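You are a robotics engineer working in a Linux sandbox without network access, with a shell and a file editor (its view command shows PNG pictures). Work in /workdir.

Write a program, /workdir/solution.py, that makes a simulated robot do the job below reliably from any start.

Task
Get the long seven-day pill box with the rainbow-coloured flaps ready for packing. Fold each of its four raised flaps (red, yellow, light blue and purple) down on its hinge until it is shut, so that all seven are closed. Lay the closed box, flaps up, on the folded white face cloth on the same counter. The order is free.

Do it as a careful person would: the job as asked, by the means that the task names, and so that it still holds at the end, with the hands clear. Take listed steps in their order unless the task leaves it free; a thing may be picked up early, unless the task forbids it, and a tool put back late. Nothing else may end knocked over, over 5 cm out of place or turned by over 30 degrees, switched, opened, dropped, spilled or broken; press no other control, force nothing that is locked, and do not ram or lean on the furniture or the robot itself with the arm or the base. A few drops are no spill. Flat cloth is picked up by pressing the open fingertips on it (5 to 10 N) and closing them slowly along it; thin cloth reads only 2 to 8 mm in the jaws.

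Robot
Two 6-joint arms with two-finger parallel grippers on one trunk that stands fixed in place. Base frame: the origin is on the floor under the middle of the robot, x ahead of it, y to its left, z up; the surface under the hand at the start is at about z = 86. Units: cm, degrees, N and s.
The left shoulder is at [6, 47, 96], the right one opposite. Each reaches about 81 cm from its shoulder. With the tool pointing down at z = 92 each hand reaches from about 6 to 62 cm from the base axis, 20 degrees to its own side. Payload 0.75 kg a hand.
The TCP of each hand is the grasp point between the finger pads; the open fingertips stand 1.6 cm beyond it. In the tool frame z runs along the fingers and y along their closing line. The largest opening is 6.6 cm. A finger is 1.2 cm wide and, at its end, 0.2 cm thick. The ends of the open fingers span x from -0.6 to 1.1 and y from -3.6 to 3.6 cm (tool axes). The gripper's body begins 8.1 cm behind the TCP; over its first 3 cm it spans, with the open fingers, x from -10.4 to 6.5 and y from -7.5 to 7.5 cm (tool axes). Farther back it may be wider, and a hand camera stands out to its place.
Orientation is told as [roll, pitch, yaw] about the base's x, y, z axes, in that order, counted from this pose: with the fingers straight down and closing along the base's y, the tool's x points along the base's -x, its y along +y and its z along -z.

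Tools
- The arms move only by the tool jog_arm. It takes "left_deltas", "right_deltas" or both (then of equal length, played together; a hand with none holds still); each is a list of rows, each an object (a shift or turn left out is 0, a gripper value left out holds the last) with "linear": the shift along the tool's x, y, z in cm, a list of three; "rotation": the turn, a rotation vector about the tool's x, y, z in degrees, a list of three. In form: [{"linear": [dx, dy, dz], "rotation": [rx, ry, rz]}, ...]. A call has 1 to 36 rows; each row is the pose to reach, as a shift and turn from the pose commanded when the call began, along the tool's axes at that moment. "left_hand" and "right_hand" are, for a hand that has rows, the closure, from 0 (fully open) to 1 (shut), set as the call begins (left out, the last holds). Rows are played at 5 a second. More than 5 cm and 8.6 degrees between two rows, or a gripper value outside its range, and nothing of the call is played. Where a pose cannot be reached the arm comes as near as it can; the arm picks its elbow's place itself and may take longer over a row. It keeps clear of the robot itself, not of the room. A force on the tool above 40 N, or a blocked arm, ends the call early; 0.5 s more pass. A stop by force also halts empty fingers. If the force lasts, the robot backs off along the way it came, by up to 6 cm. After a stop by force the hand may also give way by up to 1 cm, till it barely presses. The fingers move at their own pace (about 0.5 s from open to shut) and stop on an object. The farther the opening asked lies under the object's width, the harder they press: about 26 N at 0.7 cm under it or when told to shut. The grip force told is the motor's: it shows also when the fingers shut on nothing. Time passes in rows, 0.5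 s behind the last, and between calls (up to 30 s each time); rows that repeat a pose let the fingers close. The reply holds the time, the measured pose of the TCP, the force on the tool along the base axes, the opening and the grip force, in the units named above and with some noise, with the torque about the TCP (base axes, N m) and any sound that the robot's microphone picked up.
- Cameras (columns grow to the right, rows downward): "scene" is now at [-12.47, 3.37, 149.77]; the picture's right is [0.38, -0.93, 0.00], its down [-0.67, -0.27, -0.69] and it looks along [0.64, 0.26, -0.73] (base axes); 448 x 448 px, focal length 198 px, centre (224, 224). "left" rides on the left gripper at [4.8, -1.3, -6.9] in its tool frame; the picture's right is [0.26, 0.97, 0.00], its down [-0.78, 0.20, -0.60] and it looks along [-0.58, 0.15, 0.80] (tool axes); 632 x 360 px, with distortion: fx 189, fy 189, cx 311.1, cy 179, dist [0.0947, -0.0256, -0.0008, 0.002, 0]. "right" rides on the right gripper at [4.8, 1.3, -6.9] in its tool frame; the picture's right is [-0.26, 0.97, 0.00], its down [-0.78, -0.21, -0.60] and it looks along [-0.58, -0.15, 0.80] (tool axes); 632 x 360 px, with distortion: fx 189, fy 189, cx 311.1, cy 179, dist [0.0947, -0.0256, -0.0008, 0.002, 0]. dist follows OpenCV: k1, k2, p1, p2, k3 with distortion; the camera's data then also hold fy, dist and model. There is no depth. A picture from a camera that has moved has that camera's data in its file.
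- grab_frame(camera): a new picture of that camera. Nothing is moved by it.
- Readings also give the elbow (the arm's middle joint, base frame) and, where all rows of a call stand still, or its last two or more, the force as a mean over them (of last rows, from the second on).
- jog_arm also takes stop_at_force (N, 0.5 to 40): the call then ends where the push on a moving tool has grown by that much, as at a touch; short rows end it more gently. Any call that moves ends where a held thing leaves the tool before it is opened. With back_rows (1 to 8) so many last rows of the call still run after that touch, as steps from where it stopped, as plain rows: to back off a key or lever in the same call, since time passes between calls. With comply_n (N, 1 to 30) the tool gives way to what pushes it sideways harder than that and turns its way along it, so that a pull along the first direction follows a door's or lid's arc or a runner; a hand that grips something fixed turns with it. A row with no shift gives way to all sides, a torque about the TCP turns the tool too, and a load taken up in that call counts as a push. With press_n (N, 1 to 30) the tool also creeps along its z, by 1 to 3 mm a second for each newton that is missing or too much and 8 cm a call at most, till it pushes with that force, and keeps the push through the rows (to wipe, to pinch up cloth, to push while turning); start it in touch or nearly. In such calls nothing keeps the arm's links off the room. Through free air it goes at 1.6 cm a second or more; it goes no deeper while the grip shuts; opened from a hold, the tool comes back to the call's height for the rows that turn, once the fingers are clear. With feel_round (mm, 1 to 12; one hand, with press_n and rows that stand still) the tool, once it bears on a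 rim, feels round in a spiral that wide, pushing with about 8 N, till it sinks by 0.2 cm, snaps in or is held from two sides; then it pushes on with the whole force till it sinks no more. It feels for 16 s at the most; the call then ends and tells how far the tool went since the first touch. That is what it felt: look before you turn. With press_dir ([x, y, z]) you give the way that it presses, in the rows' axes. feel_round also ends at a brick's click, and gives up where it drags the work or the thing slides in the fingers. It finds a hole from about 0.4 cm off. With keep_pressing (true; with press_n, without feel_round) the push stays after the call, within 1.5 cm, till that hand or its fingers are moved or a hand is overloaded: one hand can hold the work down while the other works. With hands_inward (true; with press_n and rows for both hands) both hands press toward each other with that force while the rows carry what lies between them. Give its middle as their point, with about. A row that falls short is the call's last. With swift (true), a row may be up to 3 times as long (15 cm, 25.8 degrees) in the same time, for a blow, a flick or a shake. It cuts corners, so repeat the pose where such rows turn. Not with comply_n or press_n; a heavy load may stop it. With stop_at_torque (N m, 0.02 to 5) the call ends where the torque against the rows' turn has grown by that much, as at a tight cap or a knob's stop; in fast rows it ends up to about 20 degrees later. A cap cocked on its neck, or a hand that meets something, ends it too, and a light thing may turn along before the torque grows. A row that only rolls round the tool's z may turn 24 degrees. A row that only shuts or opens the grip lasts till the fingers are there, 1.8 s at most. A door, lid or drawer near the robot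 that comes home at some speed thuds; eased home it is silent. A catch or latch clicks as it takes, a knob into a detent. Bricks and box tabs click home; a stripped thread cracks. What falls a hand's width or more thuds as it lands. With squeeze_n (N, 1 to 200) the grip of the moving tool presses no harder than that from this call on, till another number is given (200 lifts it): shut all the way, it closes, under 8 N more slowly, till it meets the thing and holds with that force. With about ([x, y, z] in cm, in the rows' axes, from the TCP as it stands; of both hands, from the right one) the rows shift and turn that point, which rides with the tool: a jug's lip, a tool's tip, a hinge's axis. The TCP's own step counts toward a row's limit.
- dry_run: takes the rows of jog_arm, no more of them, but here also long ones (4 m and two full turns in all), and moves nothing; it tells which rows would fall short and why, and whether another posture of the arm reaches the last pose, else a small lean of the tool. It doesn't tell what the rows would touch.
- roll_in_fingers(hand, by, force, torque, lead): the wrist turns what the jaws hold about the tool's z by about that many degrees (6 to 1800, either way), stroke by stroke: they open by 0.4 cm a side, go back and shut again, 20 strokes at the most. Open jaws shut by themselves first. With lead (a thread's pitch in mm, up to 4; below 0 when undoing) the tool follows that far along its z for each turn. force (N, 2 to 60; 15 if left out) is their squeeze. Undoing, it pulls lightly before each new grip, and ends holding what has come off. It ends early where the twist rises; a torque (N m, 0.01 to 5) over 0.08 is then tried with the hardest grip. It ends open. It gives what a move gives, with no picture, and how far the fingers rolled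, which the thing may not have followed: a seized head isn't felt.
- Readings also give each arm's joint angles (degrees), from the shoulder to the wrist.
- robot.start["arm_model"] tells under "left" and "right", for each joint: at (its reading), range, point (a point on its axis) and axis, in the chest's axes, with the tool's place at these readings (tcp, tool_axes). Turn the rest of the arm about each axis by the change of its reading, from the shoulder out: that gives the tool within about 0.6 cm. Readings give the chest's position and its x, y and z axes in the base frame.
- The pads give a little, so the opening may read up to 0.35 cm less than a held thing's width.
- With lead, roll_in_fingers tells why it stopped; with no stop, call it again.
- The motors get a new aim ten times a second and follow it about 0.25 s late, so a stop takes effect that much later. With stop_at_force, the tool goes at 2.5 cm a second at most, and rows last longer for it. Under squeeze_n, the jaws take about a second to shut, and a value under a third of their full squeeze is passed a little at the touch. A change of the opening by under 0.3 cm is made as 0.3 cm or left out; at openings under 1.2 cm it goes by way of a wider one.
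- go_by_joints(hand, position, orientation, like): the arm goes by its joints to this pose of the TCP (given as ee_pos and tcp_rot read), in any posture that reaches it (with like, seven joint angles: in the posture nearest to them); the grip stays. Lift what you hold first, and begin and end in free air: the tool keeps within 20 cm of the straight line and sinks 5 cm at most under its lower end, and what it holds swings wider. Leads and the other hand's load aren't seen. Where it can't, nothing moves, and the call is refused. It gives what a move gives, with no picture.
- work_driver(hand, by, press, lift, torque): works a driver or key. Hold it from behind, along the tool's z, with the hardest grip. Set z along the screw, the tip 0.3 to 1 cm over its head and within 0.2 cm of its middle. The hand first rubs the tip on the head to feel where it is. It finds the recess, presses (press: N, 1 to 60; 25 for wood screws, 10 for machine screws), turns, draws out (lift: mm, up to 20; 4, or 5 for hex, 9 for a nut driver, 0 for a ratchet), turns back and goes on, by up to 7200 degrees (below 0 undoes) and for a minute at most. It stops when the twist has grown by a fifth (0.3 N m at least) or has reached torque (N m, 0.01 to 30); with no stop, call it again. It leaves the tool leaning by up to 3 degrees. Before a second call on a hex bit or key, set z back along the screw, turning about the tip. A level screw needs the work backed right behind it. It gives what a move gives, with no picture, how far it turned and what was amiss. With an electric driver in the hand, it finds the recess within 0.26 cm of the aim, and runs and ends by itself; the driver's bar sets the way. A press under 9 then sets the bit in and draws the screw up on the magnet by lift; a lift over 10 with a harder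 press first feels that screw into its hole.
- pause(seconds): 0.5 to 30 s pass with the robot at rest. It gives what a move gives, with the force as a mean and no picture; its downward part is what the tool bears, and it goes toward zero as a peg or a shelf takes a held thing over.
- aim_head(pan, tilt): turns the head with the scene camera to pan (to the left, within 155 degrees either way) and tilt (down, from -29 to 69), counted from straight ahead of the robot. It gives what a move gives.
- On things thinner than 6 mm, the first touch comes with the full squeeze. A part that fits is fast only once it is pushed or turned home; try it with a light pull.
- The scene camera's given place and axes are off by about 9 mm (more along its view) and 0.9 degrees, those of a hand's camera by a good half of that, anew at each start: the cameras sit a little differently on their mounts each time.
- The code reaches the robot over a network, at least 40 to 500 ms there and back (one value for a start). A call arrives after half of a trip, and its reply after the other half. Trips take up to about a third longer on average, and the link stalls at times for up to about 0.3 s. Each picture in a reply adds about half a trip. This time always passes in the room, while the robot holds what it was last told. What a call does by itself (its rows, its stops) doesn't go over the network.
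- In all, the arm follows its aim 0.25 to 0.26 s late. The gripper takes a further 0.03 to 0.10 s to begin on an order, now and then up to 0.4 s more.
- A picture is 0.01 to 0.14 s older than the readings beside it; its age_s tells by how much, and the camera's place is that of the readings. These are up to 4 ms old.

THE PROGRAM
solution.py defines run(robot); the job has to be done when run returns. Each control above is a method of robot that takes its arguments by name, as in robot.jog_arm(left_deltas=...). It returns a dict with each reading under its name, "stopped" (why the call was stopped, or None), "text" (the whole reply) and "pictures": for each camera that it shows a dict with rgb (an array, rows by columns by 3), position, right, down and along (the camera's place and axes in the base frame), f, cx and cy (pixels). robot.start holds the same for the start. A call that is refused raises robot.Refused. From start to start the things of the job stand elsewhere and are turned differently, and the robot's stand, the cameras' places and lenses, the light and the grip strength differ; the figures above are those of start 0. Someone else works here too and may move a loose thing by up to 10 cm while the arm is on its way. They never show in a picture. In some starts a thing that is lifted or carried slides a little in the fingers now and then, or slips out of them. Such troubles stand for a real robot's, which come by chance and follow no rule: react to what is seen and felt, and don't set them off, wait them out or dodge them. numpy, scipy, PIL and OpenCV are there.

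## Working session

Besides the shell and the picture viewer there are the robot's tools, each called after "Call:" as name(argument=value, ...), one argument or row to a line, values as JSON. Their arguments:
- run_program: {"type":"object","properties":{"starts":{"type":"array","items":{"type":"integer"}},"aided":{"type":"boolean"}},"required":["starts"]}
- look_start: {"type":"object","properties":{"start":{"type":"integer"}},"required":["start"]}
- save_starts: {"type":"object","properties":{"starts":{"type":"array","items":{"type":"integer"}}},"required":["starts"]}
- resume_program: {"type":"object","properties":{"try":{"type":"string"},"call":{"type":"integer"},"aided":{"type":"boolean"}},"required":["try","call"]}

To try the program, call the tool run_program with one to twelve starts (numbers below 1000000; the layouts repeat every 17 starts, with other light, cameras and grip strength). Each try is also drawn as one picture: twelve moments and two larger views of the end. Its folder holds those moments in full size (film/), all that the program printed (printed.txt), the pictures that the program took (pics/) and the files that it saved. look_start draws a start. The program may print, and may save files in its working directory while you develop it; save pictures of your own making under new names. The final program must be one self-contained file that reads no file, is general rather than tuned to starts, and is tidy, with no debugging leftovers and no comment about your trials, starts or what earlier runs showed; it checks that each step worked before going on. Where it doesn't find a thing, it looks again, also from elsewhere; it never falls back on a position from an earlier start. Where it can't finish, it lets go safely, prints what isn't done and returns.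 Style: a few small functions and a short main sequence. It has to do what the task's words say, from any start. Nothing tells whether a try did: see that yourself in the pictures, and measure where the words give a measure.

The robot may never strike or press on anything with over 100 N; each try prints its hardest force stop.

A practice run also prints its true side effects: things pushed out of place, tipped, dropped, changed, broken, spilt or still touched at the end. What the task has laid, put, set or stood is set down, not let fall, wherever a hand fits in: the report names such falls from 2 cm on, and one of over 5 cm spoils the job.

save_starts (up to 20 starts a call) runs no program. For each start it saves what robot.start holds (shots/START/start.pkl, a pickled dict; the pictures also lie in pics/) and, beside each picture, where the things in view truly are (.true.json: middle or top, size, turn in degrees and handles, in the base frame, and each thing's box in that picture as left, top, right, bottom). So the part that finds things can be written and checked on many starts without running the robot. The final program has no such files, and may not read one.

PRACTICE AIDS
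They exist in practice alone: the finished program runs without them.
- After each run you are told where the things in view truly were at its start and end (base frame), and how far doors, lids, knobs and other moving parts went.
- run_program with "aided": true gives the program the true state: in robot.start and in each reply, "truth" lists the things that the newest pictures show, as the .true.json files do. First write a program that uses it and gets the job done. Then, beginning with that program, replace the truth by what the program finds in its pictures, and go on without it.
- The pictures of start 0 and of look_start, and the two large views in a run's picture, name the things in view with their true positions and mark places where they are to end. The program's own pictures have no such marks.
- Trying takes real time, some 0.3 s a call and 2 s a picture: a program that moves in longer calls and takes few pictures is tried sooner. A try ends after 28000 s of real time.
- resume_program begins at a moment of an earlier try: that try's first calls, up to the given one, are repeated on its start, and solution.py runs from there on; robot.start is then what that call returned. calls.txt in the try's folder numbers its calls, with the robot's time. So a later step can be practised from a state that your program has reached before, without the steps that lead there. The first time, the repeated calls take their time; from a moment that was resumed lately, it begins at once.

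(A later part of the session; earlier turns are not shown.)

View /tmp/m0.png

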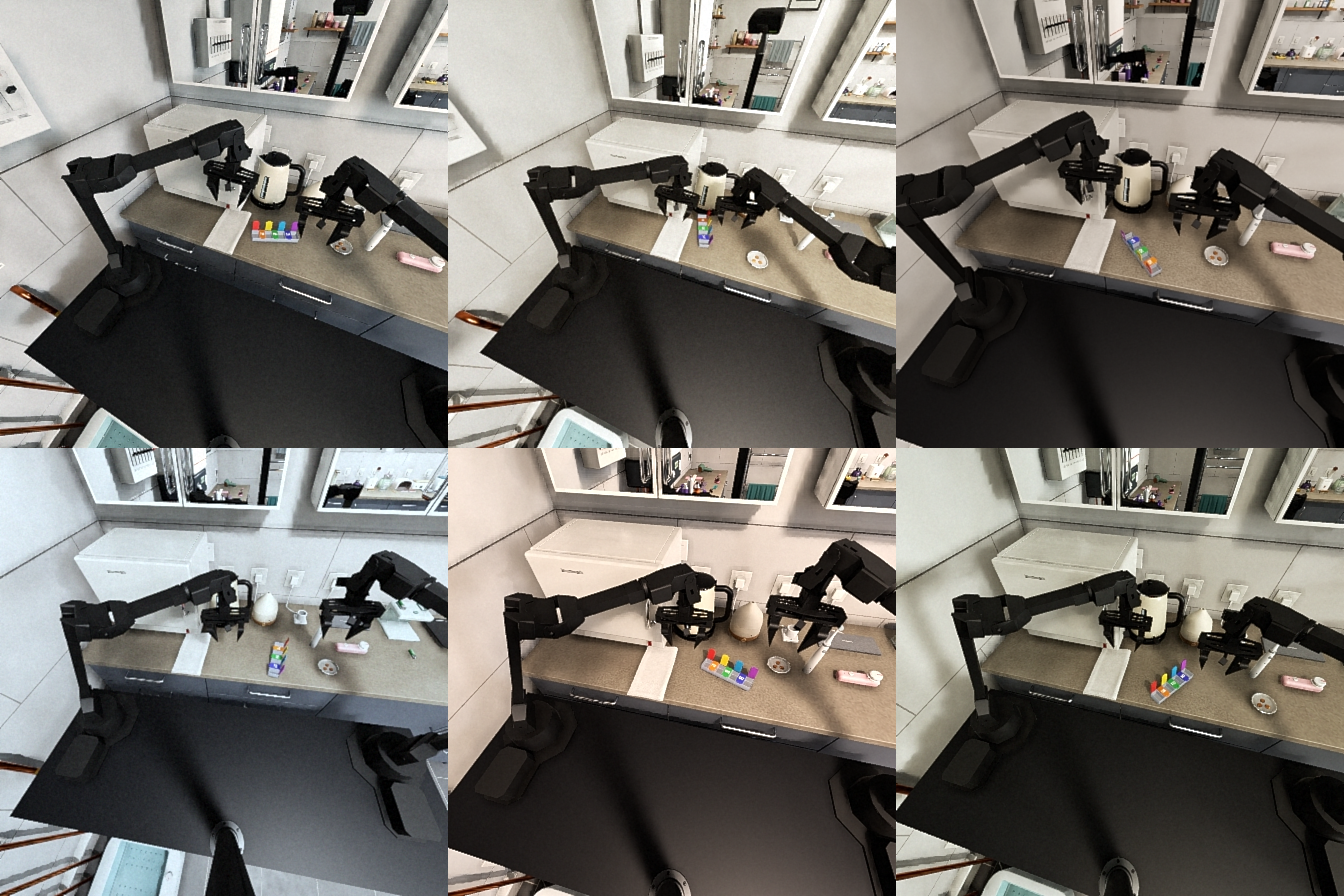

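View /tmp/m1.png

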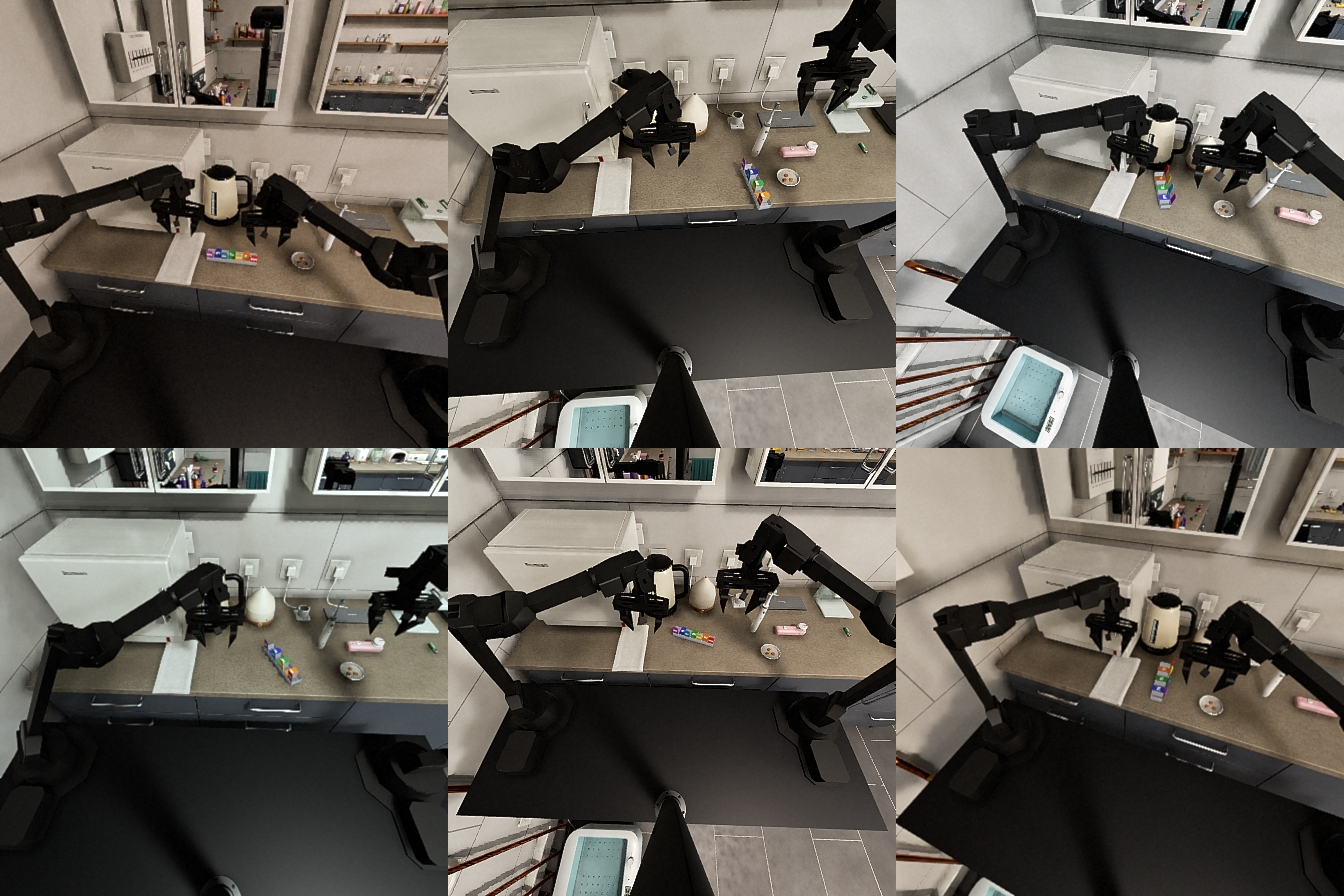

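View /tmp/m2.png

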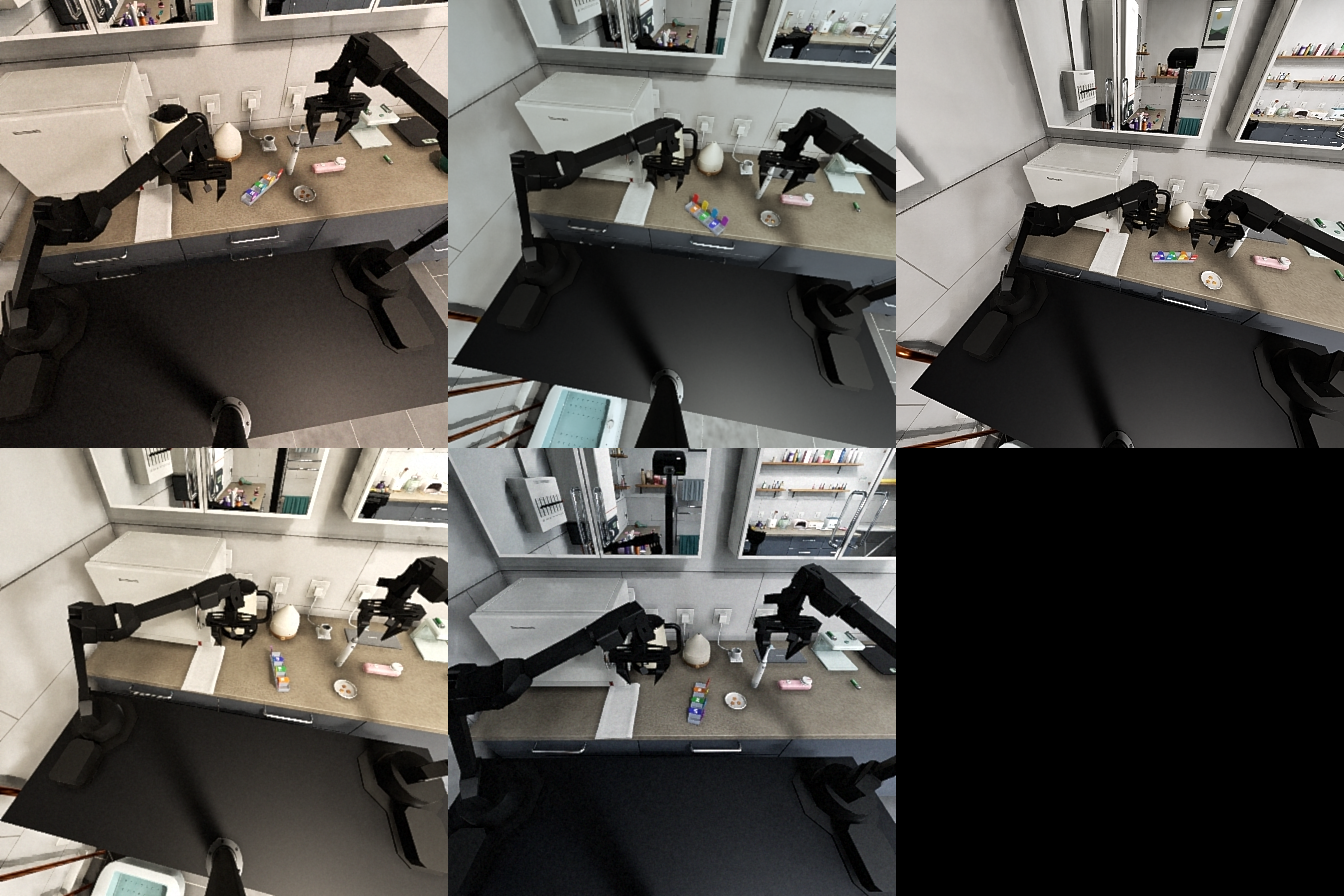

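```bash
cd /workdir; python3 -c "
from PIL import Image
for g,ss in enumerate([[1,2,4],[5,6,13]]):
    im=Image.new('RGB',(632*2,360*3))
    for i,s in enumerate(ss):
        im.paste(Image.open(f'shots/{s}/pics/000_left.png'),(0,360*i))
        im.paste(Image.open(f'shots/{s}/pics/000_right.png'),(632,360*i))
    im.save(f'/tmp/h{g}.png')
im=Image.open('shots/4/pics/000_scene.png').crop((160,90,400,280)).resize((1440,1140),Image.BICUBIC); im.save('/tmp/z.png')
"
python3 - <<'E'
import json
seen={}
for s in range(17):
    th={}
    for c in ['scene','left','right']:
        for t in json.load(open(f'/workdir/shots/{s}/pics/000_{c}.true.json'))['things']:
            th.setdefault(t['name'],t)
    for k,t in th.items():
        if k not in seen: seen[k]=1; print(s,t)
E
```

```text
0 {'name': 'Monday lid of the pill box', 'centre': [42.3, 12.7, 90.5], 'handles': [[42.6, 12.8, 92.7]], 'moves': 'turns', 'axis': [-0.36, 0.93, 0.0], 'pivot': [41.9, 12.5, 88.3], 'now': 100.0, 'shut_open': [0.0, 125.0], 'box': [252, 221, 259, 230]}
0 {'name': 'Wednesday lid of the pill box', 'centre': [44.2, 7.8, 90.5], 'handles': [[44.4, 7.9, 92.7]], 'moves': 'turns', 'axis': [-0.36, 0.93, 0.0], 'pivot': [43.7, 7.7, 88.3], 'now': 100.0, 'shut_open': [0.0, 125.0], 'box': [265, 221, 273, 230]}
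0 {'name': 'Friday lid of the pill box', 'centre': [46.0, 3.0, 90.5], 'handles': [[46.3, 3.1, 92.7]], 'moves': 'turns', 'axis': [-0.36, 0.93, 0.0], 'pivot': [45.6, 2.8, 88.3], 'now': 100.0, 'shut_open': [0.0, 125.0], 'box': [278, 222, 286, 231]}
0 {'name': 'Sunday lid of the pill box', 'centre': [47.9, -1.9, 90.5], 'handles': [[48.1, -1.8, 92.7]], 'moves': 'turns', 'axis': [-0.36, 0.93, 0.0], 'pivot': [47.4, -2.0, 88.3], 'now': 100.0, 'shut_open': [0.0, 125.0], 'box': [291, 222, 298, 231]}
0 {'name': 'pill box', 'centre': [42.7, 4.5, 87.1], 'size': [18.4, 4.2, 2.2], 'yaw': -69.0, 'tilt': 0, 'foot_top_z': [86.0, 88.2], 'box': [251, 230, 299, 243]}
0 {'name': 'face cloth', 'centre': [40.0, 23.6, 86.6], 'corners': [[52.2, 17.5, 86.3], [51.9, 29.4, 86.3], [27.9, 29.6, 86.3], [28.0, 17.6, 86.3]], 'top_z': 87.3, 'own_corners': [[27.9, 29.6, 86.3], [28.0, 29.2, 86.9], [52.0, 29.0, 86.9], [51.9, 29.4, 86.3]], 'lies_open': 0.52, 'box': [203, 208, 251, 255]}
0 {'name': 'Saturday lid of the pill box', 'centre': [44.5, -0.4, 88.4], 'handles': [[42.4, -1.2, 88.3]], 'moves': 'turns', 'axis': [-0.36, 0.93, 0.0], 'pivot': [46.5, 0.4, 88.3], 'now': -0.0, 'shut_open': [0.0, 125.0], 'box': [284, 231, 292, 240]}
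0 {'name': 'Thursday lid of the pill box', 'centre': [42.6, 4.5, 88.4], 'handles': [[40.6, 3.7, 88.3]], 'moves': 'turns', 'axis': [-0.36, 0.93, 0.0], 'pivot': [44.7, 5.2, 88.3], 'now': -0.0, 'shut_open': [0.0, 125.0], 'box': [271, 230, 279, 239]}
0 {'name': 'Tuesday lid of the pill box', 'centre': [40.8, 9.3, 88.4], 'handles': [[38.7, 8.5, 88.3]], 'moves': 'turns', 'axis': [-0.36, 0.93, 0.0], 'pivot': [42.8, 10.1, 88.3], 'now': -0.0, 'shut_open': [0.0, 125.0], 'box': [259, 230, 266, 239]}
0 {'name': 'hot towel cabinet switch', 'centre': [49.8, 28.0, 89.4], 'handles': [[49.5, 28.5, 89.4]], 'moves': 'turns', 'axis': [0.0, 0.0, -1.0], 'pivot': [49.9, 28.0, 89.4], 'now': -7.0, 'shut_open': [-7.0, 7.0]}
0 {'name': 'hot towel cabinet door', 'centre': [49.7, 42.9, 105.9], 'handles': [[44.3, 25.5, 106.0]], 'moves': 'turns', 'axis': [0.0, 0.0, -1.0], 'pivot': [48.3, 63.8, 103.0], 'now': 0.0, 'shut_open': [0.0, 110.0], 'box': [143, 124, 246, 206]}
0 {'name': 'vitamin tablet', 'centre': [47.4, -19.3, 86.8], 'size': [1.6, 1.6, 0.6], 'yaw': -90.0, 'tilt': 0, 'foot_top_z': [86.5, 87.1]}
0 {'name': 'tablet dish', 'centre': [48.2, -20.5, 86.8], 'size': [8.0, 7.8, 1.5], 'yaw': -90.0, 'tilt': 0, 'foot_top_z': [86.0, 87.5], 'box': [330, 239, 352, 254]}
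0 {'name': 'kettle switch', 'centre': [57.3, 7.7, 89.8], 'handles': [[56.9, 7.5, 90.2]], 'moves': 'turns', 'axis': [0.5, -0.87, 0.0], 'pivot': [60.7, 9.7, 89.8], 'now': 0.0, 'shut_open': [0.0, 14.0], 'box': [272, 202, 280, 210]}
2 {'name': 'kettle lid', 'centre': [62.1, 13.0, 107.5], 'handles': [[62.0, 14.6, 109.8]], 'moves': 'turns', 'axis': [1.0, 0.0, 0.0], 'pivot': [62.0, 7.1, 107.5], 'now': -0.0, 'shut_open': [0.0, 82.0], 'box': [225, 148, 257, 165]}
3 {'name': 'electric toothbrush button', 'centre': [50.6, -30.5, 97.6], 'moves': 'slides', 'axis': [1.0, 0.0, 0.0], 'now': -0.0, 'shut_open': [0.0, 0.3]}
3 {'name': 'electric toothbrush', 'centre': [52.0, -30.5, 96.7], 'size': [2.9, 2.9, 21.5], 'yaw': -90.0, 'tilt': 0, 'foot_top_z': [86.0, 107.5], 'handles': [[52.0, -30.5, 97.5]], 'box': [309, 177, 322, 200]}
4 {'name': 'kettle', 'centre': [62.0, 5.2, 97.4], 'size': [21.9, 15.6, 19.6], 'yaw': -90.0, 'tilt': 0, 'foot_top_z': [87.6, 107.2], 'handles': [[62.0, -4.2, 98.9]], 'box': [228, 137, 286, 189]}
6 {'name': 'aroma diffuser power button', 'centre': [61.5, -7.5, 88.0], 'moves': 'slides', 'axis': [1.0, 0.0, 0.0], 'now': -0.0, 'shut_open': [0.0, 0.3]}
7 {'name': 'face cleansing brush button', 'centre': [46.0, -48.5, 89.3], 'moves': 'slides', 'axis': [0.0, 0.0, -1.0], 'now': -0.0, 'shut_open': [0.0, 0.3]}
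9 {'name': 'face brush head', 'centre': [51.0, -55.5, 89.9], 'moves': 'turns', 'axis': [0.0, 0.0, 1.0], 'pivot': [51.0, -55.5, 89.0], 'now': 0.0, 'shut_open': [0.0, 360.0], 'box': [371, 190, 385, 199]}
9 {'name': 'face cleansing brush', 'centre': [51.0, -51.5, 87.5], 'size': [13.0, 4.0, 3.0], 'yaw': -90.0, 'tilt': 0, 'foot_top_z': [86.0, 89.0], 'box': [346, 193, 383, 204]}
```

View /tmp/h0.png

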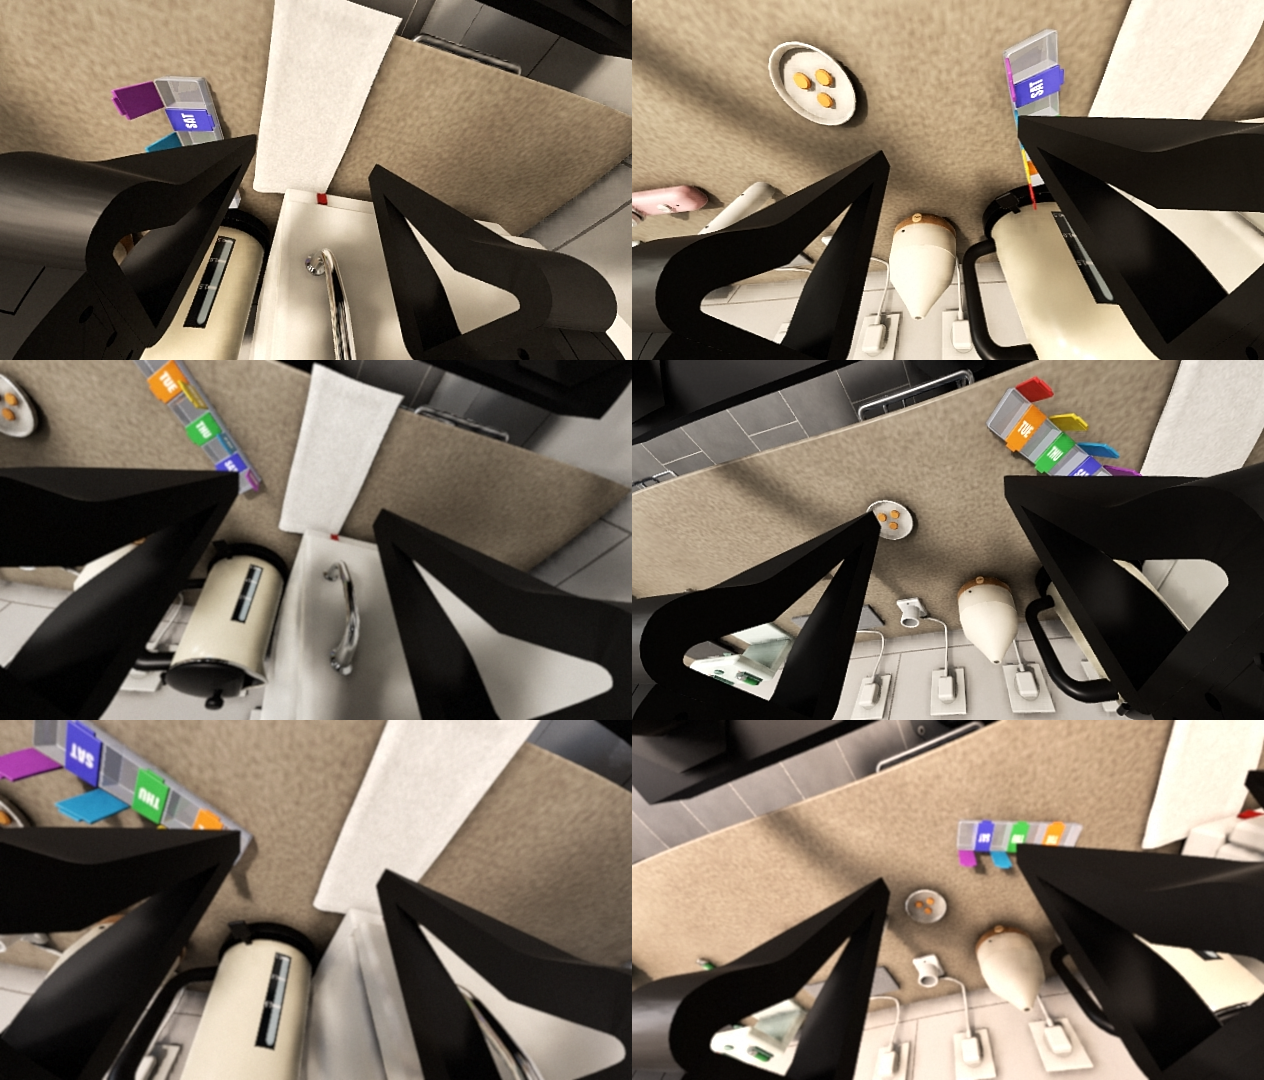

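View /tmp/z.png

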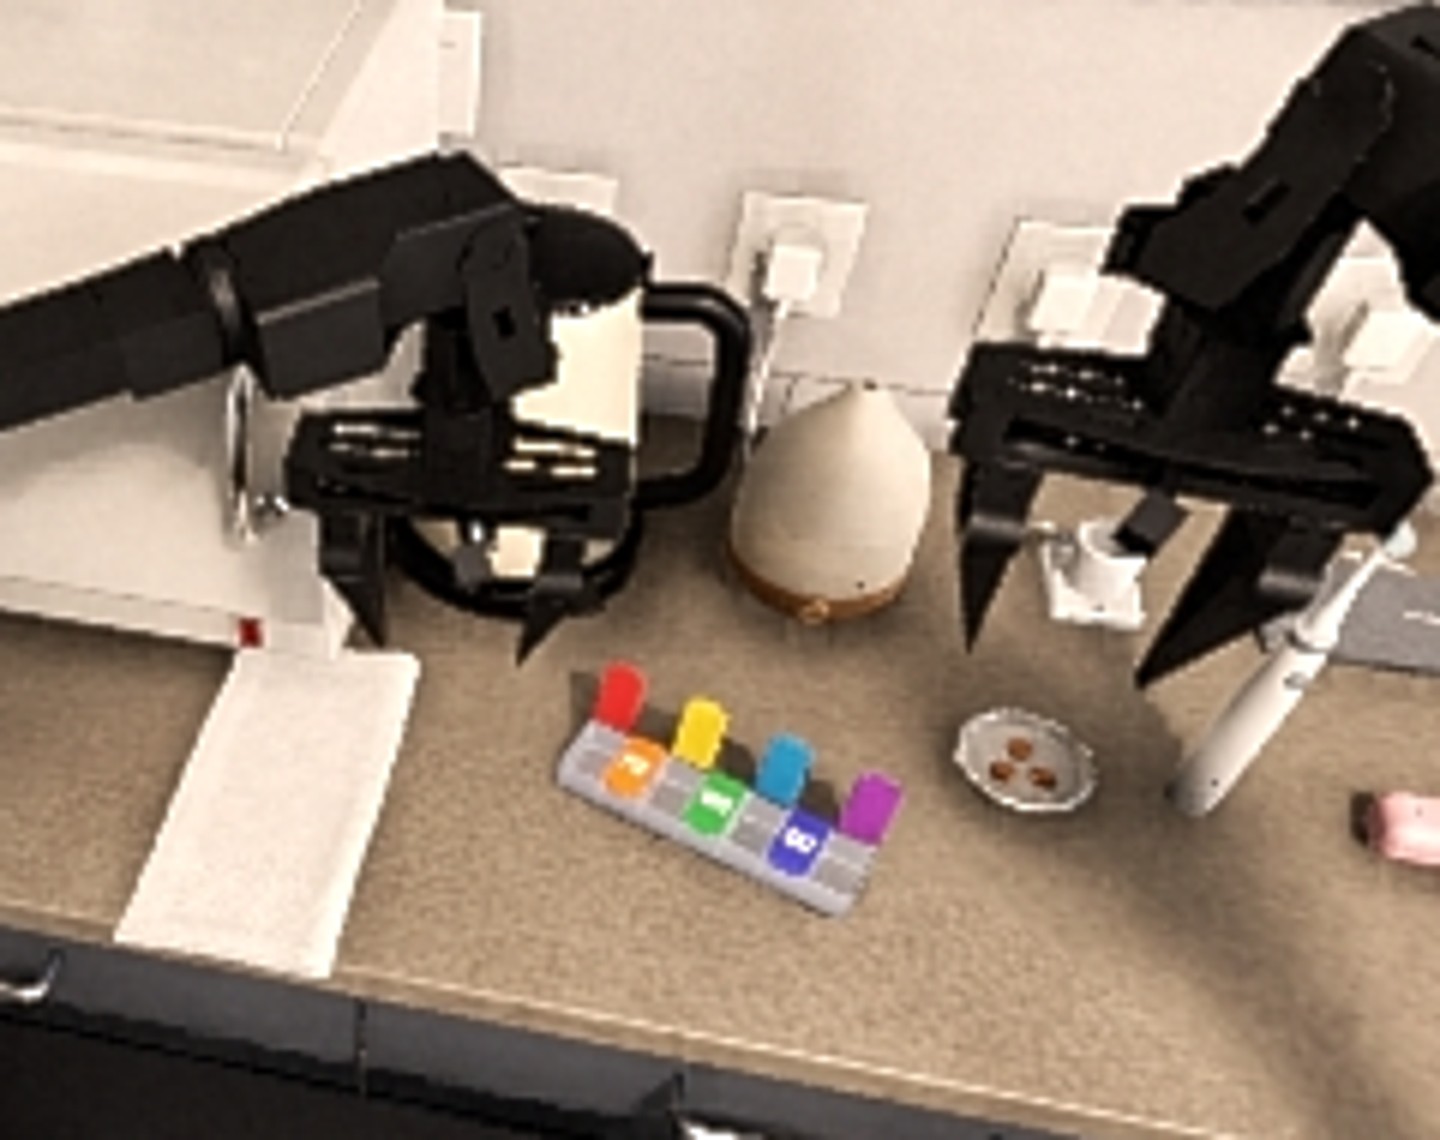

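```bash
mkdir -p /workdir/dev; cd /workdir; cat > dev/base.py <<'E'
import numpy as np, pickle, time
from scipy.spatial.transform import Rotation as Rot
DOWN = np.diag([-1.0, 1.0, -1.0])
def rot(rpy): return Rot.from_euler('xyz', rpy, degrees=True).as_matrix() @ DOWN
def rv(v): return Rot.from_rotvec(np.asarray(v,float), degrees=True).as_matrix()
LOG=[]
class Bot:
    def __init__(s, robot):
        s.r=robot; s.now=robot.start; s.truth={}; s.note(robot.start,'start')
        s.cmd={h:s.pose(h) for h in ('left','right')}
    def note(s,rep,tag):
        if 'left_ee_pos' in rep: s.now=rep
        for t in rep.get('truth',[]) if isinstance(rep.get('truth'),list) else rep.get('truth',{}).get('things',[]):
            s.truth[t['name']]=t
        LOG.append((tag,rep))
        return rep
    def pose(s,h): return np.array(s.now[h+'_ee_pos'],float), rot(s.now[h+'_tcp_rot'])
    def path(s,h,pts,step=2.0,turn=6.0,grip=None,hold=0,tag='',base=None,**kw):
        p0,R0=base or s.cmd[h]; rows=[]; pa,Ra=p0,R0
        for p,R in pts:
            p=np.array(p,float); w=Rot.from_matrix(Ra.T@R).as_rotvec(degrees=True)
            n=max(1,int(np.ceil(max(np.linalg.norm(p-pa)/step,np.linalg.norm(w)/turn))))
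            for k in range(1,n+1):
                q=pa+(p-pa)*k/n; Q=Ra@rv(w*k/n)
                rows.append({'linear':(R0.T@(q-p0)).tolist(),'rotation':Rot.from_matrix(R0.T@Q).as_rotvec(degrees=True).tolist()})
            pa,Ra=p,R
        rows+=rows[-1:]*hold
        a={h+'_deltas':rows}
        if grip is not None: a[h+'_hand']=grip
        rep=s.note(s.r.jog_arm(**a,**kw),tag)
        s.cmd[h]=(pa,Ra)
        p,R=s.pose(h)
        print(tag,h,'t',rep['clock'],'err',np.round(p-pa,2),np.round(Rot.from_matrix(R@Ra.T).as_rotvec(degrees=True),1),'pos',p,'F',rep[h+'_wrist_force'],'w',rep[h+'_width'],'stop',rep['stopped'],list(rep['pictures']))
        return rep
    def lids(s):
        b=s.truth['pill box']
        print('   box',b['centre'],b['yaw'],b['tilt'],[(k[:3],t['now']) for k,t in s.truth.items() if 'lid of' in k])
def save(): pickle.dump(LOG,open('log.pkl','wb'))
E
cat > dev/e1.py <<'E'
def run(robot):
    try: main(robot)
    finally: save()
def main(robot):
    b=Bot(robot)
    print(type(robot.start.get('truth')), dir(robot))
    box=b.truth['pill box']; c=np.array(box['centre']); c[2]=86; B=rv([0,0,box['yaw']])
    b.path('left',[((25,25,108),rot([0,0,0]))],tag='park')
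    r=b.path('right',[(c+[-3,0,14],rot([0,0,box['yaw']+90]))],tag='view')
    print(r['text']); print(r.keys())
    r=b.note(robot.grab_frame(camera='right'),'grab'); print(r['text'], r.keys())
    R=rot([0,0,box['yaw']+90])
    b.path('right',[(c+[0,0,11],R)],tag='view2',grip=1.0,hold=2)
    b.note(robot.grab_frame(camera='right'),'grab')
    for x in (7.8,2.6):
        P=lambda y,z: (c+B@[x,y,z+1.6],R)
        b.path('right',[P(5,9),P(5,5.5)],tag='behind',step=1.5); b.note(robot.grab_frame(camera='right'),'grab'); b.lids()
        b.path('right',[P(2,5.5)],tag='push1',step=0.5); b.note(robot.grab_frame(camera='right'),'grab'); b.lids()
        b.path('right',[P(0,5),P(-1,3.8)],tag='push2',step=0.5); b.note(robot.grab_frame(camera='right'),'grab'); b.lids()
        for z in (2.8,2.3,1.8,1.3,0.8):
            r=b.path('right',[P(-1,z)],tag='press',step=0.3,hold=2); b.lids()
            print([l for l in r['text'].split('\n') if 'sound' in l or 'click' in l])
        b.path('right',[P(-1,9)],tag='up'); b.note(robot.grab_frame(camera='right'),'grab'); b.lids()
E
cat dev/base.py dev/e1.py > solution.py
```

```text
(no output)
```

Call:
run_program(
  starts=[4],
  aided=true,
)

```text
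start 4: the program ran to its end; ended at 47 s after 31 calls; force stops 0; side effects: none; picture: runs/002_start4/film.png
truly, at the start (base frame, cm): Monday lid of the pill box middle [43.3, -0.7, 90.5], turned to 100.0 degrees (shut 0.0, open 125.0); Wednesday lid of the pill box middle [41.5, -5.6, 90.5], turned to 100.0 degrees (shut 0.0, open 125.0); Friday lid of the pill box middle [39.7, -10.4, 90.5], turned to 100.0 degrees (shut 0.0, open 125.0); Sunday lid of the pill box middle [37.9, -15.3, 90.5], turned to 100.0 degrees (shut 0.0, open 125.0); pill box middle [38.2, -7.1, 87.1], turned -111.0 degrees; face cloth middle [35.0, 18.6, 86.6], its own corners [[22.8, 24.7, 86.3], [22.9, 24.3, 86.9], [47.0, 24.0, 86.9], [46.9, 24.5, 86.3]], 52% lying open; Tuesday lid of the pill box middle [39.9, -2.2, 88.4], turned to -0.0 degrees (shut 0.0, open 125.0); Thursday lid of the pill box middle [38.1, -7.1, 88.4], turned to -0.0 degrees (shut 0.0, open 125.0); hot towel cabinet switch middle [44.8, 23.0, 89.4], turned to -7.0 degrees (shut -7.0, open 7.0); kettle switch middle [52.3, 2.8, 89.8], turned to 0.0 degrees (shut 0.0, open 14.0); Saturday lid of the pill box middle [36.3, -11.9, 88.4], turned to -0.0 degrees (shut 0.0, open 125.0); kettle lid middle [62.1, 8.0, 107.5], turned to -0.0 degrees (shut 0.0, open 82.0); kettle middle [62.0, 5.2, 97.4], turned -90.0 degrees; vitamin tablet middle [45.9, -24.3, 86.8], turned -90.0 degrees; vitamin tablet middle [45.9, -26.7, 86.8], turned -90.0 degrees; electric toothbrush middle [47.0, -35.5, 96.7], turned -90.0 degrees
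truly, at the end (base frame, cm): Monday lid of the pill box middle [43.5, -0.4, 90.5], turned to 100.0 degrees (shut 0.0, open 125.0); Wednesday lid of the pill box middle [41.6, -5.3, 90.5], turned to 100.0 degrees (shut 0.0, open 125.0); Friday lid of the pill box middle [37.3, -9.1, 88.4], turned to -0.0 degrees (shut 0.0, open 125.0); Sunday lid of the pill box middle [35.4, -14.0, 88.4], turned to -0.0 degrees (shut 0.0, open 125.0); pill box middle [38.3, -6.8, 87.1], turned -111.0 degrees; face cloth middle [35.0, 18.6, 86.6], its own corners [[22.8, 24.7, 86.3], [22.9, 24.3, 86.9], [47.0, 24.0, 86.9], [46.9, 24.5, 86.3]], 52% lying open; Saturday lid of the pill box middle [36.3, -11.6, 88.4], turned to -0.0 degrees (shut 0.0, open 125.0); Thursday lid of the pill box middle [38.2, -6.7, 88.4], turned to -0.0 degrees (shut 0.0, open 125.0); Tuesday lid of the pill box middle [40.1, -1.9, 88.4], turned to -0.0 degrees (shut 0.0, open 125.0); vitamin tablet middle [45.9, -24.3, 86.8], turned -90.0 degrees; tablet dish middle [46.7, -25.5, 86.8], turned -90.0 degrees; kettle switch middle [52.3, 2.8, 89.8], turned to 0.0 degrees (shut 0.0, open 14.0); vitamin tablet middle [45.9, -26.7, 86.8], turned -90.0 degrees; vitamin tablet middle [48.0, -25.5, 86.8], turned -90.0 degrees; dental drawer middle [41.5, -17.0, 73.0], slid to 0.0 (shut 0.0, open 35.0); hot towel cabinet door middle [44.7, 37.9, 105.9], turned to 0.0 degrees (shut 0.0, open 110.0)
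truly, parts that move: Monday lid of the pill box turns from 0 (shut) to 125 (open) degrees: 100 at the start, 100 to 100 on the way, 100 at the end; Wednesday lid of the pill box turns from 0 (shut) to 125 (open) degrees: 100 at the start, 100 to 100 on the way, 100 at the end; Friday lid of the pill box turns from 0 (shut) to 125 (open) degrees: 100 at the start, -0 to 100 on the way, -0 at the end; Sunday lid of the pill box turns from 0 (shut) to 125 (open) degrees: 100 at the start, -0 to 100 on the way, -0 at the end; Tuesday lid of the pill box turns from 0 (shut) to 125 (open) degrees: -0 at the start, -0 to -0 on the way, -0 at the end; Thursday lid of the pill box turns from 0 (shut) to 125 (open) degrees: -0 at the start, -0 to -0 on the way, -0 at the end; hot towel cabinet switch turns from -7 (shut) to 7 (open) degrees: -7 at the start, -7 to -7 on the way, -7 at the end; kettle switch turns from 0 (shut) to 14 (open) degrees: 0 at the start, 0 to 0 on the way, 0 at the end
 100.0), ('Wed', 100.0), ('Fri', 100.0), ('Sun', -0.0), ('Tue', -0.0), ('Thu', -0.0), ('Sat', -0.0)]
behind right t 29.9 err [0.01 0.22 0.79] [ 0.7 -0.6  0.1] pos [ 41.95 -11.1   93.89] F [1.0, 2.4, 5.8] w 0.0 stop None []
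   box [38.2, -6.9, 87.1] -111.0 0 [('Mon', 100.0), ('Wed', 100.0), ('Fri', 100.0), ('Sun', -0.0), ('Tue', -0.0), ('Thu', -0.0), ('Sat', -0.0)]
push1 right t 32.6 err [ 0.18  0.03 -0.73] [-0.4  0.6  0. ] pos [ 39.32 -10.21  92.37] F [12.6, 13.0, 1.0] w 0.0 stop None []
   box [38.2, -6.9, 87.1] -111.0 0 [('Mon', 100.0), ('Wed', 100.0), ('Fri', 65.0), ('Sun', -0.0), ('Tue', -0.0), ('Thu', -0.0), ('Sat', -0.0)]
push2 right t 35.7 err [ 0.12 -0.1  -1.29] [-1.1  1.   0. ] pos [36.45 -9.27 90.11] F [15.4, 18.3, -0.5] w 0.0 stop None []
   box [38.2, -6.9, 87.1] -111.0 0 [('Mon', 100.0), ('Wed', 100.0), ('Fri', -0.0), ('Sun', -0.0), ('Tue', -0.0), ('Thu', -0.0), ('Sat', -0.0)]
press right t 38.2 err [ 0.13 -0.07 -0.51] [-0.5  0.5  0. ] pos [36.46 -9.24 89.89] F [12.5, 14.0, 4.7] w 0.0 stop None []
   box [38.2, -6.9, 87.1] -111.0 0 [('Mon', 100.0), ('Wed', 100.0), ('Fri', -0.0), ('Sun', -0.0), ('Tue', -0.0), ('Thu', -0.0), ('Sat', -0.0)]
[]
press right t 39.8 err [ 0.13 -0.07 -0.02] [-0.2  0.2 -0.1] pos [36.46 -9.24 89.88] F [9.5, 10.9, 9.0] w 0.0 stop None []
   box [38.2, -6.9, 87.1] -111.0 0 [('Mon', 100.0), ('Wed', 100.0), ('Fri', -0.0), ('Sun', -0.0), ('Tue', -0.0), ('Thu', -0.0), ('Sat', -0.0)]
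[]
press right t 41.5 err [ 0.16 -0.03  0.48] [ 0.2 -0.1 -0.1] pos [36.49 -9.2  89.88] F [7.7, 8.9, 12.3] w 0.0 stop None []
   box [38.2, -6.9, 87.1] -111.0 0 [('Mon', 100.0), ('Wed', 100.0), ('Fri', -0.0), ('Sun', -0.0), ('Tue', -0.0), ('Thu', -0.0), ('Sat', -0.0)]
[]
press right t 43.1 err [0.24 0.04 0.95] [ 0.5 -0.3 -0.1] pos [36.57 -9.13 89.85] F [5.6, 5.8, 15.4] w 0.0 stop None []
   box [38.3, -6.8, 87.1] -111.0 0 [('Mon', 100.0), ('Wed', 100.0), ('Fri', -0.0), ('Sun', -0.0), ('Tue', -0.0), ('Thu', -0.0), ('Sat', -0.0)]
[]
press right t 44.7 err [0.27 0.09 1.45] [ 0.9 -0.7 -0.1] pos [36.6  -9.08 89.85] F [5.6, 5.6, 19.0] w 0.0 stop None []
   box [38.3, -6.7, 87.1] -111.0 0 [('Mon', 100.0), ('Wed', 100.0), ('Fri', -0.0), ('Sun', -0.0), ('Tue', -0.0), ('Thu', -0.0), ('Sat', -0.0)]
[]
up right t 46.5 err [-0.   -0.14 -1.71] [-1.5  1.2  0. ] pos [36.33 -9.31 94.89] F [1.0, 0.2, -8.6] w 0.0 stop None []
   box [38.3, -6.8, 87.1] -111.0 0 [('Mon', 100.0), ('Wed', 100.0), ('Fri', -0.0), ('Sun', -0.0), ('Tue', -0.0), ('Thu', -0.0), ('Sat', -0.0)]
```

```bash
cd /workdir; ls runs/002_start4 runs/002_start4/*/ | head -80; cat runs/002_start4/printed.txt | cut -c1-260 | head -90; cat runs/002_start4/calls.txt | cut -c1-200 | head
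```

```text
runs/002_start4:
calls.txt
film
film.png
log.pkl
pics
printed.txt
solution.py

runs/002_start4/film/:
00_0s.png
01_5s.png
02_11s.png
03_11s.png
04_16s.png
05_22s.png
06_27s.png
07_33s.png
08_38s.png
09_38s.png
10_45s.png
11_47s.png

runs/002_start4/pics/:
000_left.json
000_left.png
000_right.json
000_right.png
000_scene.json
000_scene.png
004_right.json
004_right.png
006_right.json
006_right.png
009_right.json
009_right.png
011_right.json
011_right.png
014_right.json
014_right.png
022_right.json
022_right.png
025_right.json
025_right.png
028_right.json
028_right.png
030_right.json
030_right.png
039_right.json
039_right.png
<class 'list'> ['Refused', '__class__', '__copy__', '__deepcopy__', '__delattr__', '__dict__', '__dir__', '__doc__', '__eq__', '__firstlineno__', '__format__', '__ge__', '__getattr__', '__getattribute__', '__getstate__', '__gt__', '__hash__', '__init__', '__in
park left t 2.7 err [ 0.07 -0.27 -0.05] [-0.1  0.1  0. ] pos [ 25.07  24.73 107.95] F [6.7, -10.3, 3.5] w 6.6 stop None []
view right t 5.1 err [-0.07 -0.33  0.25] [-0.2 -0.   0.1] pos [ 35.13  -7.43 100.25] F [-12.7, -17.0, -5.8] w 6.6 stop None []
clock: 5.1
left_ee_pos: [25.06, 24.81, 107.97]
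left_tcp_rot: [-0.1, 0.1, 0.0]
left_wrist_force: [6.2, -8.9, 3.6]
left_ft_torque: [-0.22, -0.23, 0.01]
left_width: 6.6
left_gripper_force: 0.1
left_joint angles: [49.2, -12.6, 0.0, 100.0, 0.2, 92.6, 49.2]
left_elbow: [5.49, 47.49, 126.59]
right_ee_pos: [35.13, -7.43, 100.25]
right_tcp_rot: [-0.2, -0.1, -20.9]
right_wrist_force: [-12.7, -17.0, -5.8]
right_ft_torque: [-0.19, 0.25, 0.03]
right_width: 6.6
right_gripper_force: 0.0
right_joint angles: [53.7, 27.6, 0.0, 61.6, -0.1, 90.9, 74.5]
right_elbow: [17.39, -31.49, 119.81]
right joints allow a turn about the tool's z of: [100.0, -250.0]
chest position: [-0.01, 0.01, 96.0]
chest axes: [[1.0, 0.0, 0.0], [0.0, 1.0, 0.0], [0.0, 0.0, 1.0]]
head pan, tilt: [12.5, 51.5]
dict_keys(['stopped', 'text', 'clock', 'left_ee_pos', 'left_tcp_rot', 'left_wrist_force', 'left_ft_torque', 'left_width', 'left_gripper_force', 'left_joint angles', 'left_elbow', 'right_ee_pos', 'right_tcp_rot', 'right_wrist_force', 'right_ft_torque', 'right_w
taken dict_keys(['stopped', 'text', 'taken', 'truth', 'pictures'])
view2 right t 7.4 err [-0.27 -0.1   0.28] [ 0.1 -0.3  0.1] pos [37.93 -7.2  97.28] F [-14.4, -17.3, -4.3] w 0.0 stop None []
behind right t 10.7 err [0.07 0.23 0.06] [ 0.2 -0.1  0.2] pos [ 40.14 -15.94  93.16] F [7.1, 7.8, 3.4] w 0.0 stop None []
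   box [38.2, -7.1, 87.1] -111.0 0 [('Mon', 100.0), ('Wed', 100.0), ('Fri', 100.0), ('Sun', 100.0), ('Tue', -0.0), ('Thu', -0.0), ('Sat', -0.0)]
push1 right t 13.2 err [ 0.13 -0.06 -1.13] [-0.8  1.   0.1] pos [ 37.4  -15.16  91.97] F [14.9, 14.2, -0.1] w 0.0 stop None []
   box [38.2, -7.1, 87.1] -111.0 0 [('Mon', 100.0), ('Wed', 100.0), ('Fri', 100.0), ('Sun', 56.7), ('Tue', -0.0), ('Thu', -0.0), ('Sat', -0.0)]
push2 right t 16.2 err [ 0.18 -0.01 -0.9 ] [-0.8  0.7  0. ] pos [ 34.65 -14.03  90.5 ] F [13.1, 13.9, -1.5] w 0.0 stop None []
   box [38.1, -7.1, 87.1] -111.0 0 [('Mon', 100.0), ('Wed', 100.0), ('Fri', 100.0), ('Sun', 9.6), ('Tue', -0.0), ('Thu', -0.0), ('Sat', -0.0)]
press right t 18.7 err [ 0.15  0.05 -0.35] [-0.2  0.3  0. ] pos [ 34.62 -13.97  90.05] F [8.5, 9.6, 0.6] w 0.0 stop None []
   box [38.1, -7.1, 87.1] -111.0 0 [('Mon', 100.0), ('Wed', 100.0), ('Fri', 100.0), ('Sun', -0.0), ('Tue', -0.0), ('Thu', -0.0), ('Sat', -0.0)]
[]
press right t 20.3 err [0.16 0.05 0.  ] [-0.1  0.1  0. ] pos [ 34.63 -13.97  89.9 ] F [9.9, 10.0, 7.6] w 0.0 stop None []
   box [38.1, -7.1, 87.1] -111.0 0 [('Mon', 100.0), ('Wed', 100.0), ('Fri', 100.0), ('Sun', -0.0), ('Tue', -0.0), ('Thu', -0.0), ('Sat', -0.0)]
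[]
press right t 21.9 err [0.17 0.06 0.5 ] [ 0.3 -0.1 -0. ] pos [ 34.64 -13.96  89.9 ] F [7.2, 5.8, 13.2] w 0.0 stop None []
   box [38.1, -7.1, 87.1] -111.0 0 [('Mon', 100.0), ('Wed', 100.0), ('Fri', 100.0), ('Sun', -0.0), ('Tue', -0.0), ('Thu', -0.0), ('Sat', -0.0)]
[]
press right t 23.5 err [0.19 0.08 0.99] [ 0.6 -0.4  0. ] pos [ 34.66 -13.94  89.89] F [3.6, 3.6, 17.8] w 0.0 stop None []
   box [38.1, -7.0, 87.1] -111.0 0 [('Mon', 100.0), ('Wed', 100.0), ('Fri', 100.0), ('Sun', -0.0), ('Tue', -0.0), ('Thu', -0.0), ('Sat', -0.0)]
[]
press right t 25.1 err [0.24 0.16 1.47] [ 1.2 -0.9  0. ] pos [ 34.71 -13.86  89.87] F [2.9, 2.5, 21.8] w 0.0 stop None []
   box [38.2, -7.0, 87.1] -111.0 0 [('Mon', 100.0), ('Wed', 100.0), ('Fri', 100.0), ('Sun', -0.0), ('Tue', -0.0), ('Thu', -0.0), ('Sat', -0.0)]
[]
up right t 26.9 err [-0.05 -0.09 -1.55] [-1.2  1.2  0.1] pos [ 34.42 -14.11  95.05] F [2.1, 0.5, -8.5] w 0.0 stop None []
   box [38.2, -6.9, 87.1] -111.0 0 [('Mon', 100.0), ('Wed', 100.0), ('Fri', 100.0), ('Sun', -0.0), ('Tue', -0.0), ('Thu', -0.0), ('Sat', -0.0)]
behind right t 29.9 err [0.01 0.22 0.79] [ 0.7 -0.6  0.1] pos [ 41.95 -11.1   93.89] F [1.0, 2.4, 5.8] w 0.0 stop None []
   box [38.2, -6.9, 87.1] -111.0 0 [('Mon', 100.0), ('Wed', 100.0), ('Fri', 100.0), ('Sun', -0.0), ('Tue', -0.0), ('Thu', -0.0), ('Sat', -0.0)]
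push1 right t 32.6 err [ 0.18  0.03 -0.73] [-0.4  0.6  0. ] pos [ 39.32 -10.21  92.37] F [12.6, 13.0, 1.0] w 0.0 stop None []
   box [38.2, -6.9, 87.1] -111.0 0 [('Mon', 100.0), ('Wed', 100.0), ('Fri', 65.0), ('Sun', -0.0), ('Tue', -0.0), ('Thu', -0.0), ('Sat', -0.0)]
push2 right t 35.7 err [ 0.12 -0.1  -1.29] [-1.1  1.   0. ] pos [36.45 -9.27 90.11] F [15.4, 18.3, -0.5] w 0.0 stop None []
   box [38.2, -6.9, 87.1] -111.0 0 [('Mon', 100.0), ('Wed', 100.0), ('Fri', -0.0), ('Sun', -0.0), ('Tue', -0.0), ('Thu', -0.0), ('Sat', -0.0)]
press right t 38.2 err [ 0.13 -0.07 -0.51] [-0.5  0.5  0. ] pos [36.46 -9.24 89.89] F [12.5, 14.0, 4.7] w 0.0 stop None []
   box [38.2, -6.9, 87.1] -111.0 0 [('Mon', 100.0), ('Wed', 100.0), ('Fri', -0.0), ('Sun', -0.0), ('Tue', -0.0), ('Thu', -0.0), ('Sat', -0.0)]
[]
press right t 39.8 err [ 0.13 -0.07 -0.02] [-0.2  0.2 -0.1] pos [36.46 -9.24 89.88] F [9.5, 10.9, 9.0] w 0.0 stop None []
   box [38.2, -6.9, 87.1] -111.0 0 [('Mon', 100.0), ('Wed', 100.0), ('Fri', -0.0), ('Sun', -0.0), ('Tue', -0.0), ('Thu', -0.0), ('Sat', -0.0)]
[]
press right t 41.5 err [ 0.16 -0.03  0.48] [ 0.2 -0.1 -0.1] pos [36.49 -9.2  89.88] F [7.7, 8.9, 12.3] w 0.0 stop None []
   box [38.2, -6.9, 87.1] -111.0 0 [('Mon', 100.0), ('Wed', 100.0), ('Fri', -0.0), ('Sun', -0.0), ('Tue', -0.0), ('Thu', -0.0), ('Sat', -0.0)]
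[]
press right t 43.1 err [0.24 0.04 0.95] [ 0.5 -0.3 -0.1] pos [36.57 -9.13 89.85] F [5.6, 5.8, 15.4] w 0.0 stop None []
   box [38.3, -6.8, 87.1] -111.0 0 [('Mon', 100.0), ('Wed', 100.0), ('Fri', -0.0), ('Sun', -0.0), ('Tue', -0.0), ('Thu', -0.0), ('Sat', -0.0)]
[]
press right t 44.7 err [0.27 0.09 1.45] [ 0.9 -0.7 -0.1] pos [36.6  -9.08 89.85] F [5.6, 5.6, 19.0] w 0.0 stop None []
   box [38.3, -6.7, 87.1] -111.0 0 [('Mon', 100.0), ('Wed', 100.0), ('Fri', -0.0), ('Sun', -0.0), ('Tue', -0.0), ('Thu', -0.0), ('Sat', -0.0)]
[]
up right t 46.5 err [-0.   -0.14 -1.71] [-1.5  1.2  0. ] pos [36.33 -9.31 94.89] F [1.0, 0.2, -8.6] w 0.0 stop None []
   box [38.3, -6.8, 87.1] -111.0 0 [('Mon', 100.0), ('Wed', 100.0), ('Fri', -0.0), ('Sun', -0.0), ('Tue', -0.0), ('Thu', -0.0), ('Sat', -0.0)]
1 2.7 s jog_arm
2 5.1 s jog_arm
3 5.4 s grab_frame
4 7.4 s jog_arm
5 7.7 s grab_frame
6 10.7 s jog_arm
7 11.0 s grab_frame
8 13.2 s jog_arm
9 13.5 s grab_frame
10 16.2 s jog_arm
```

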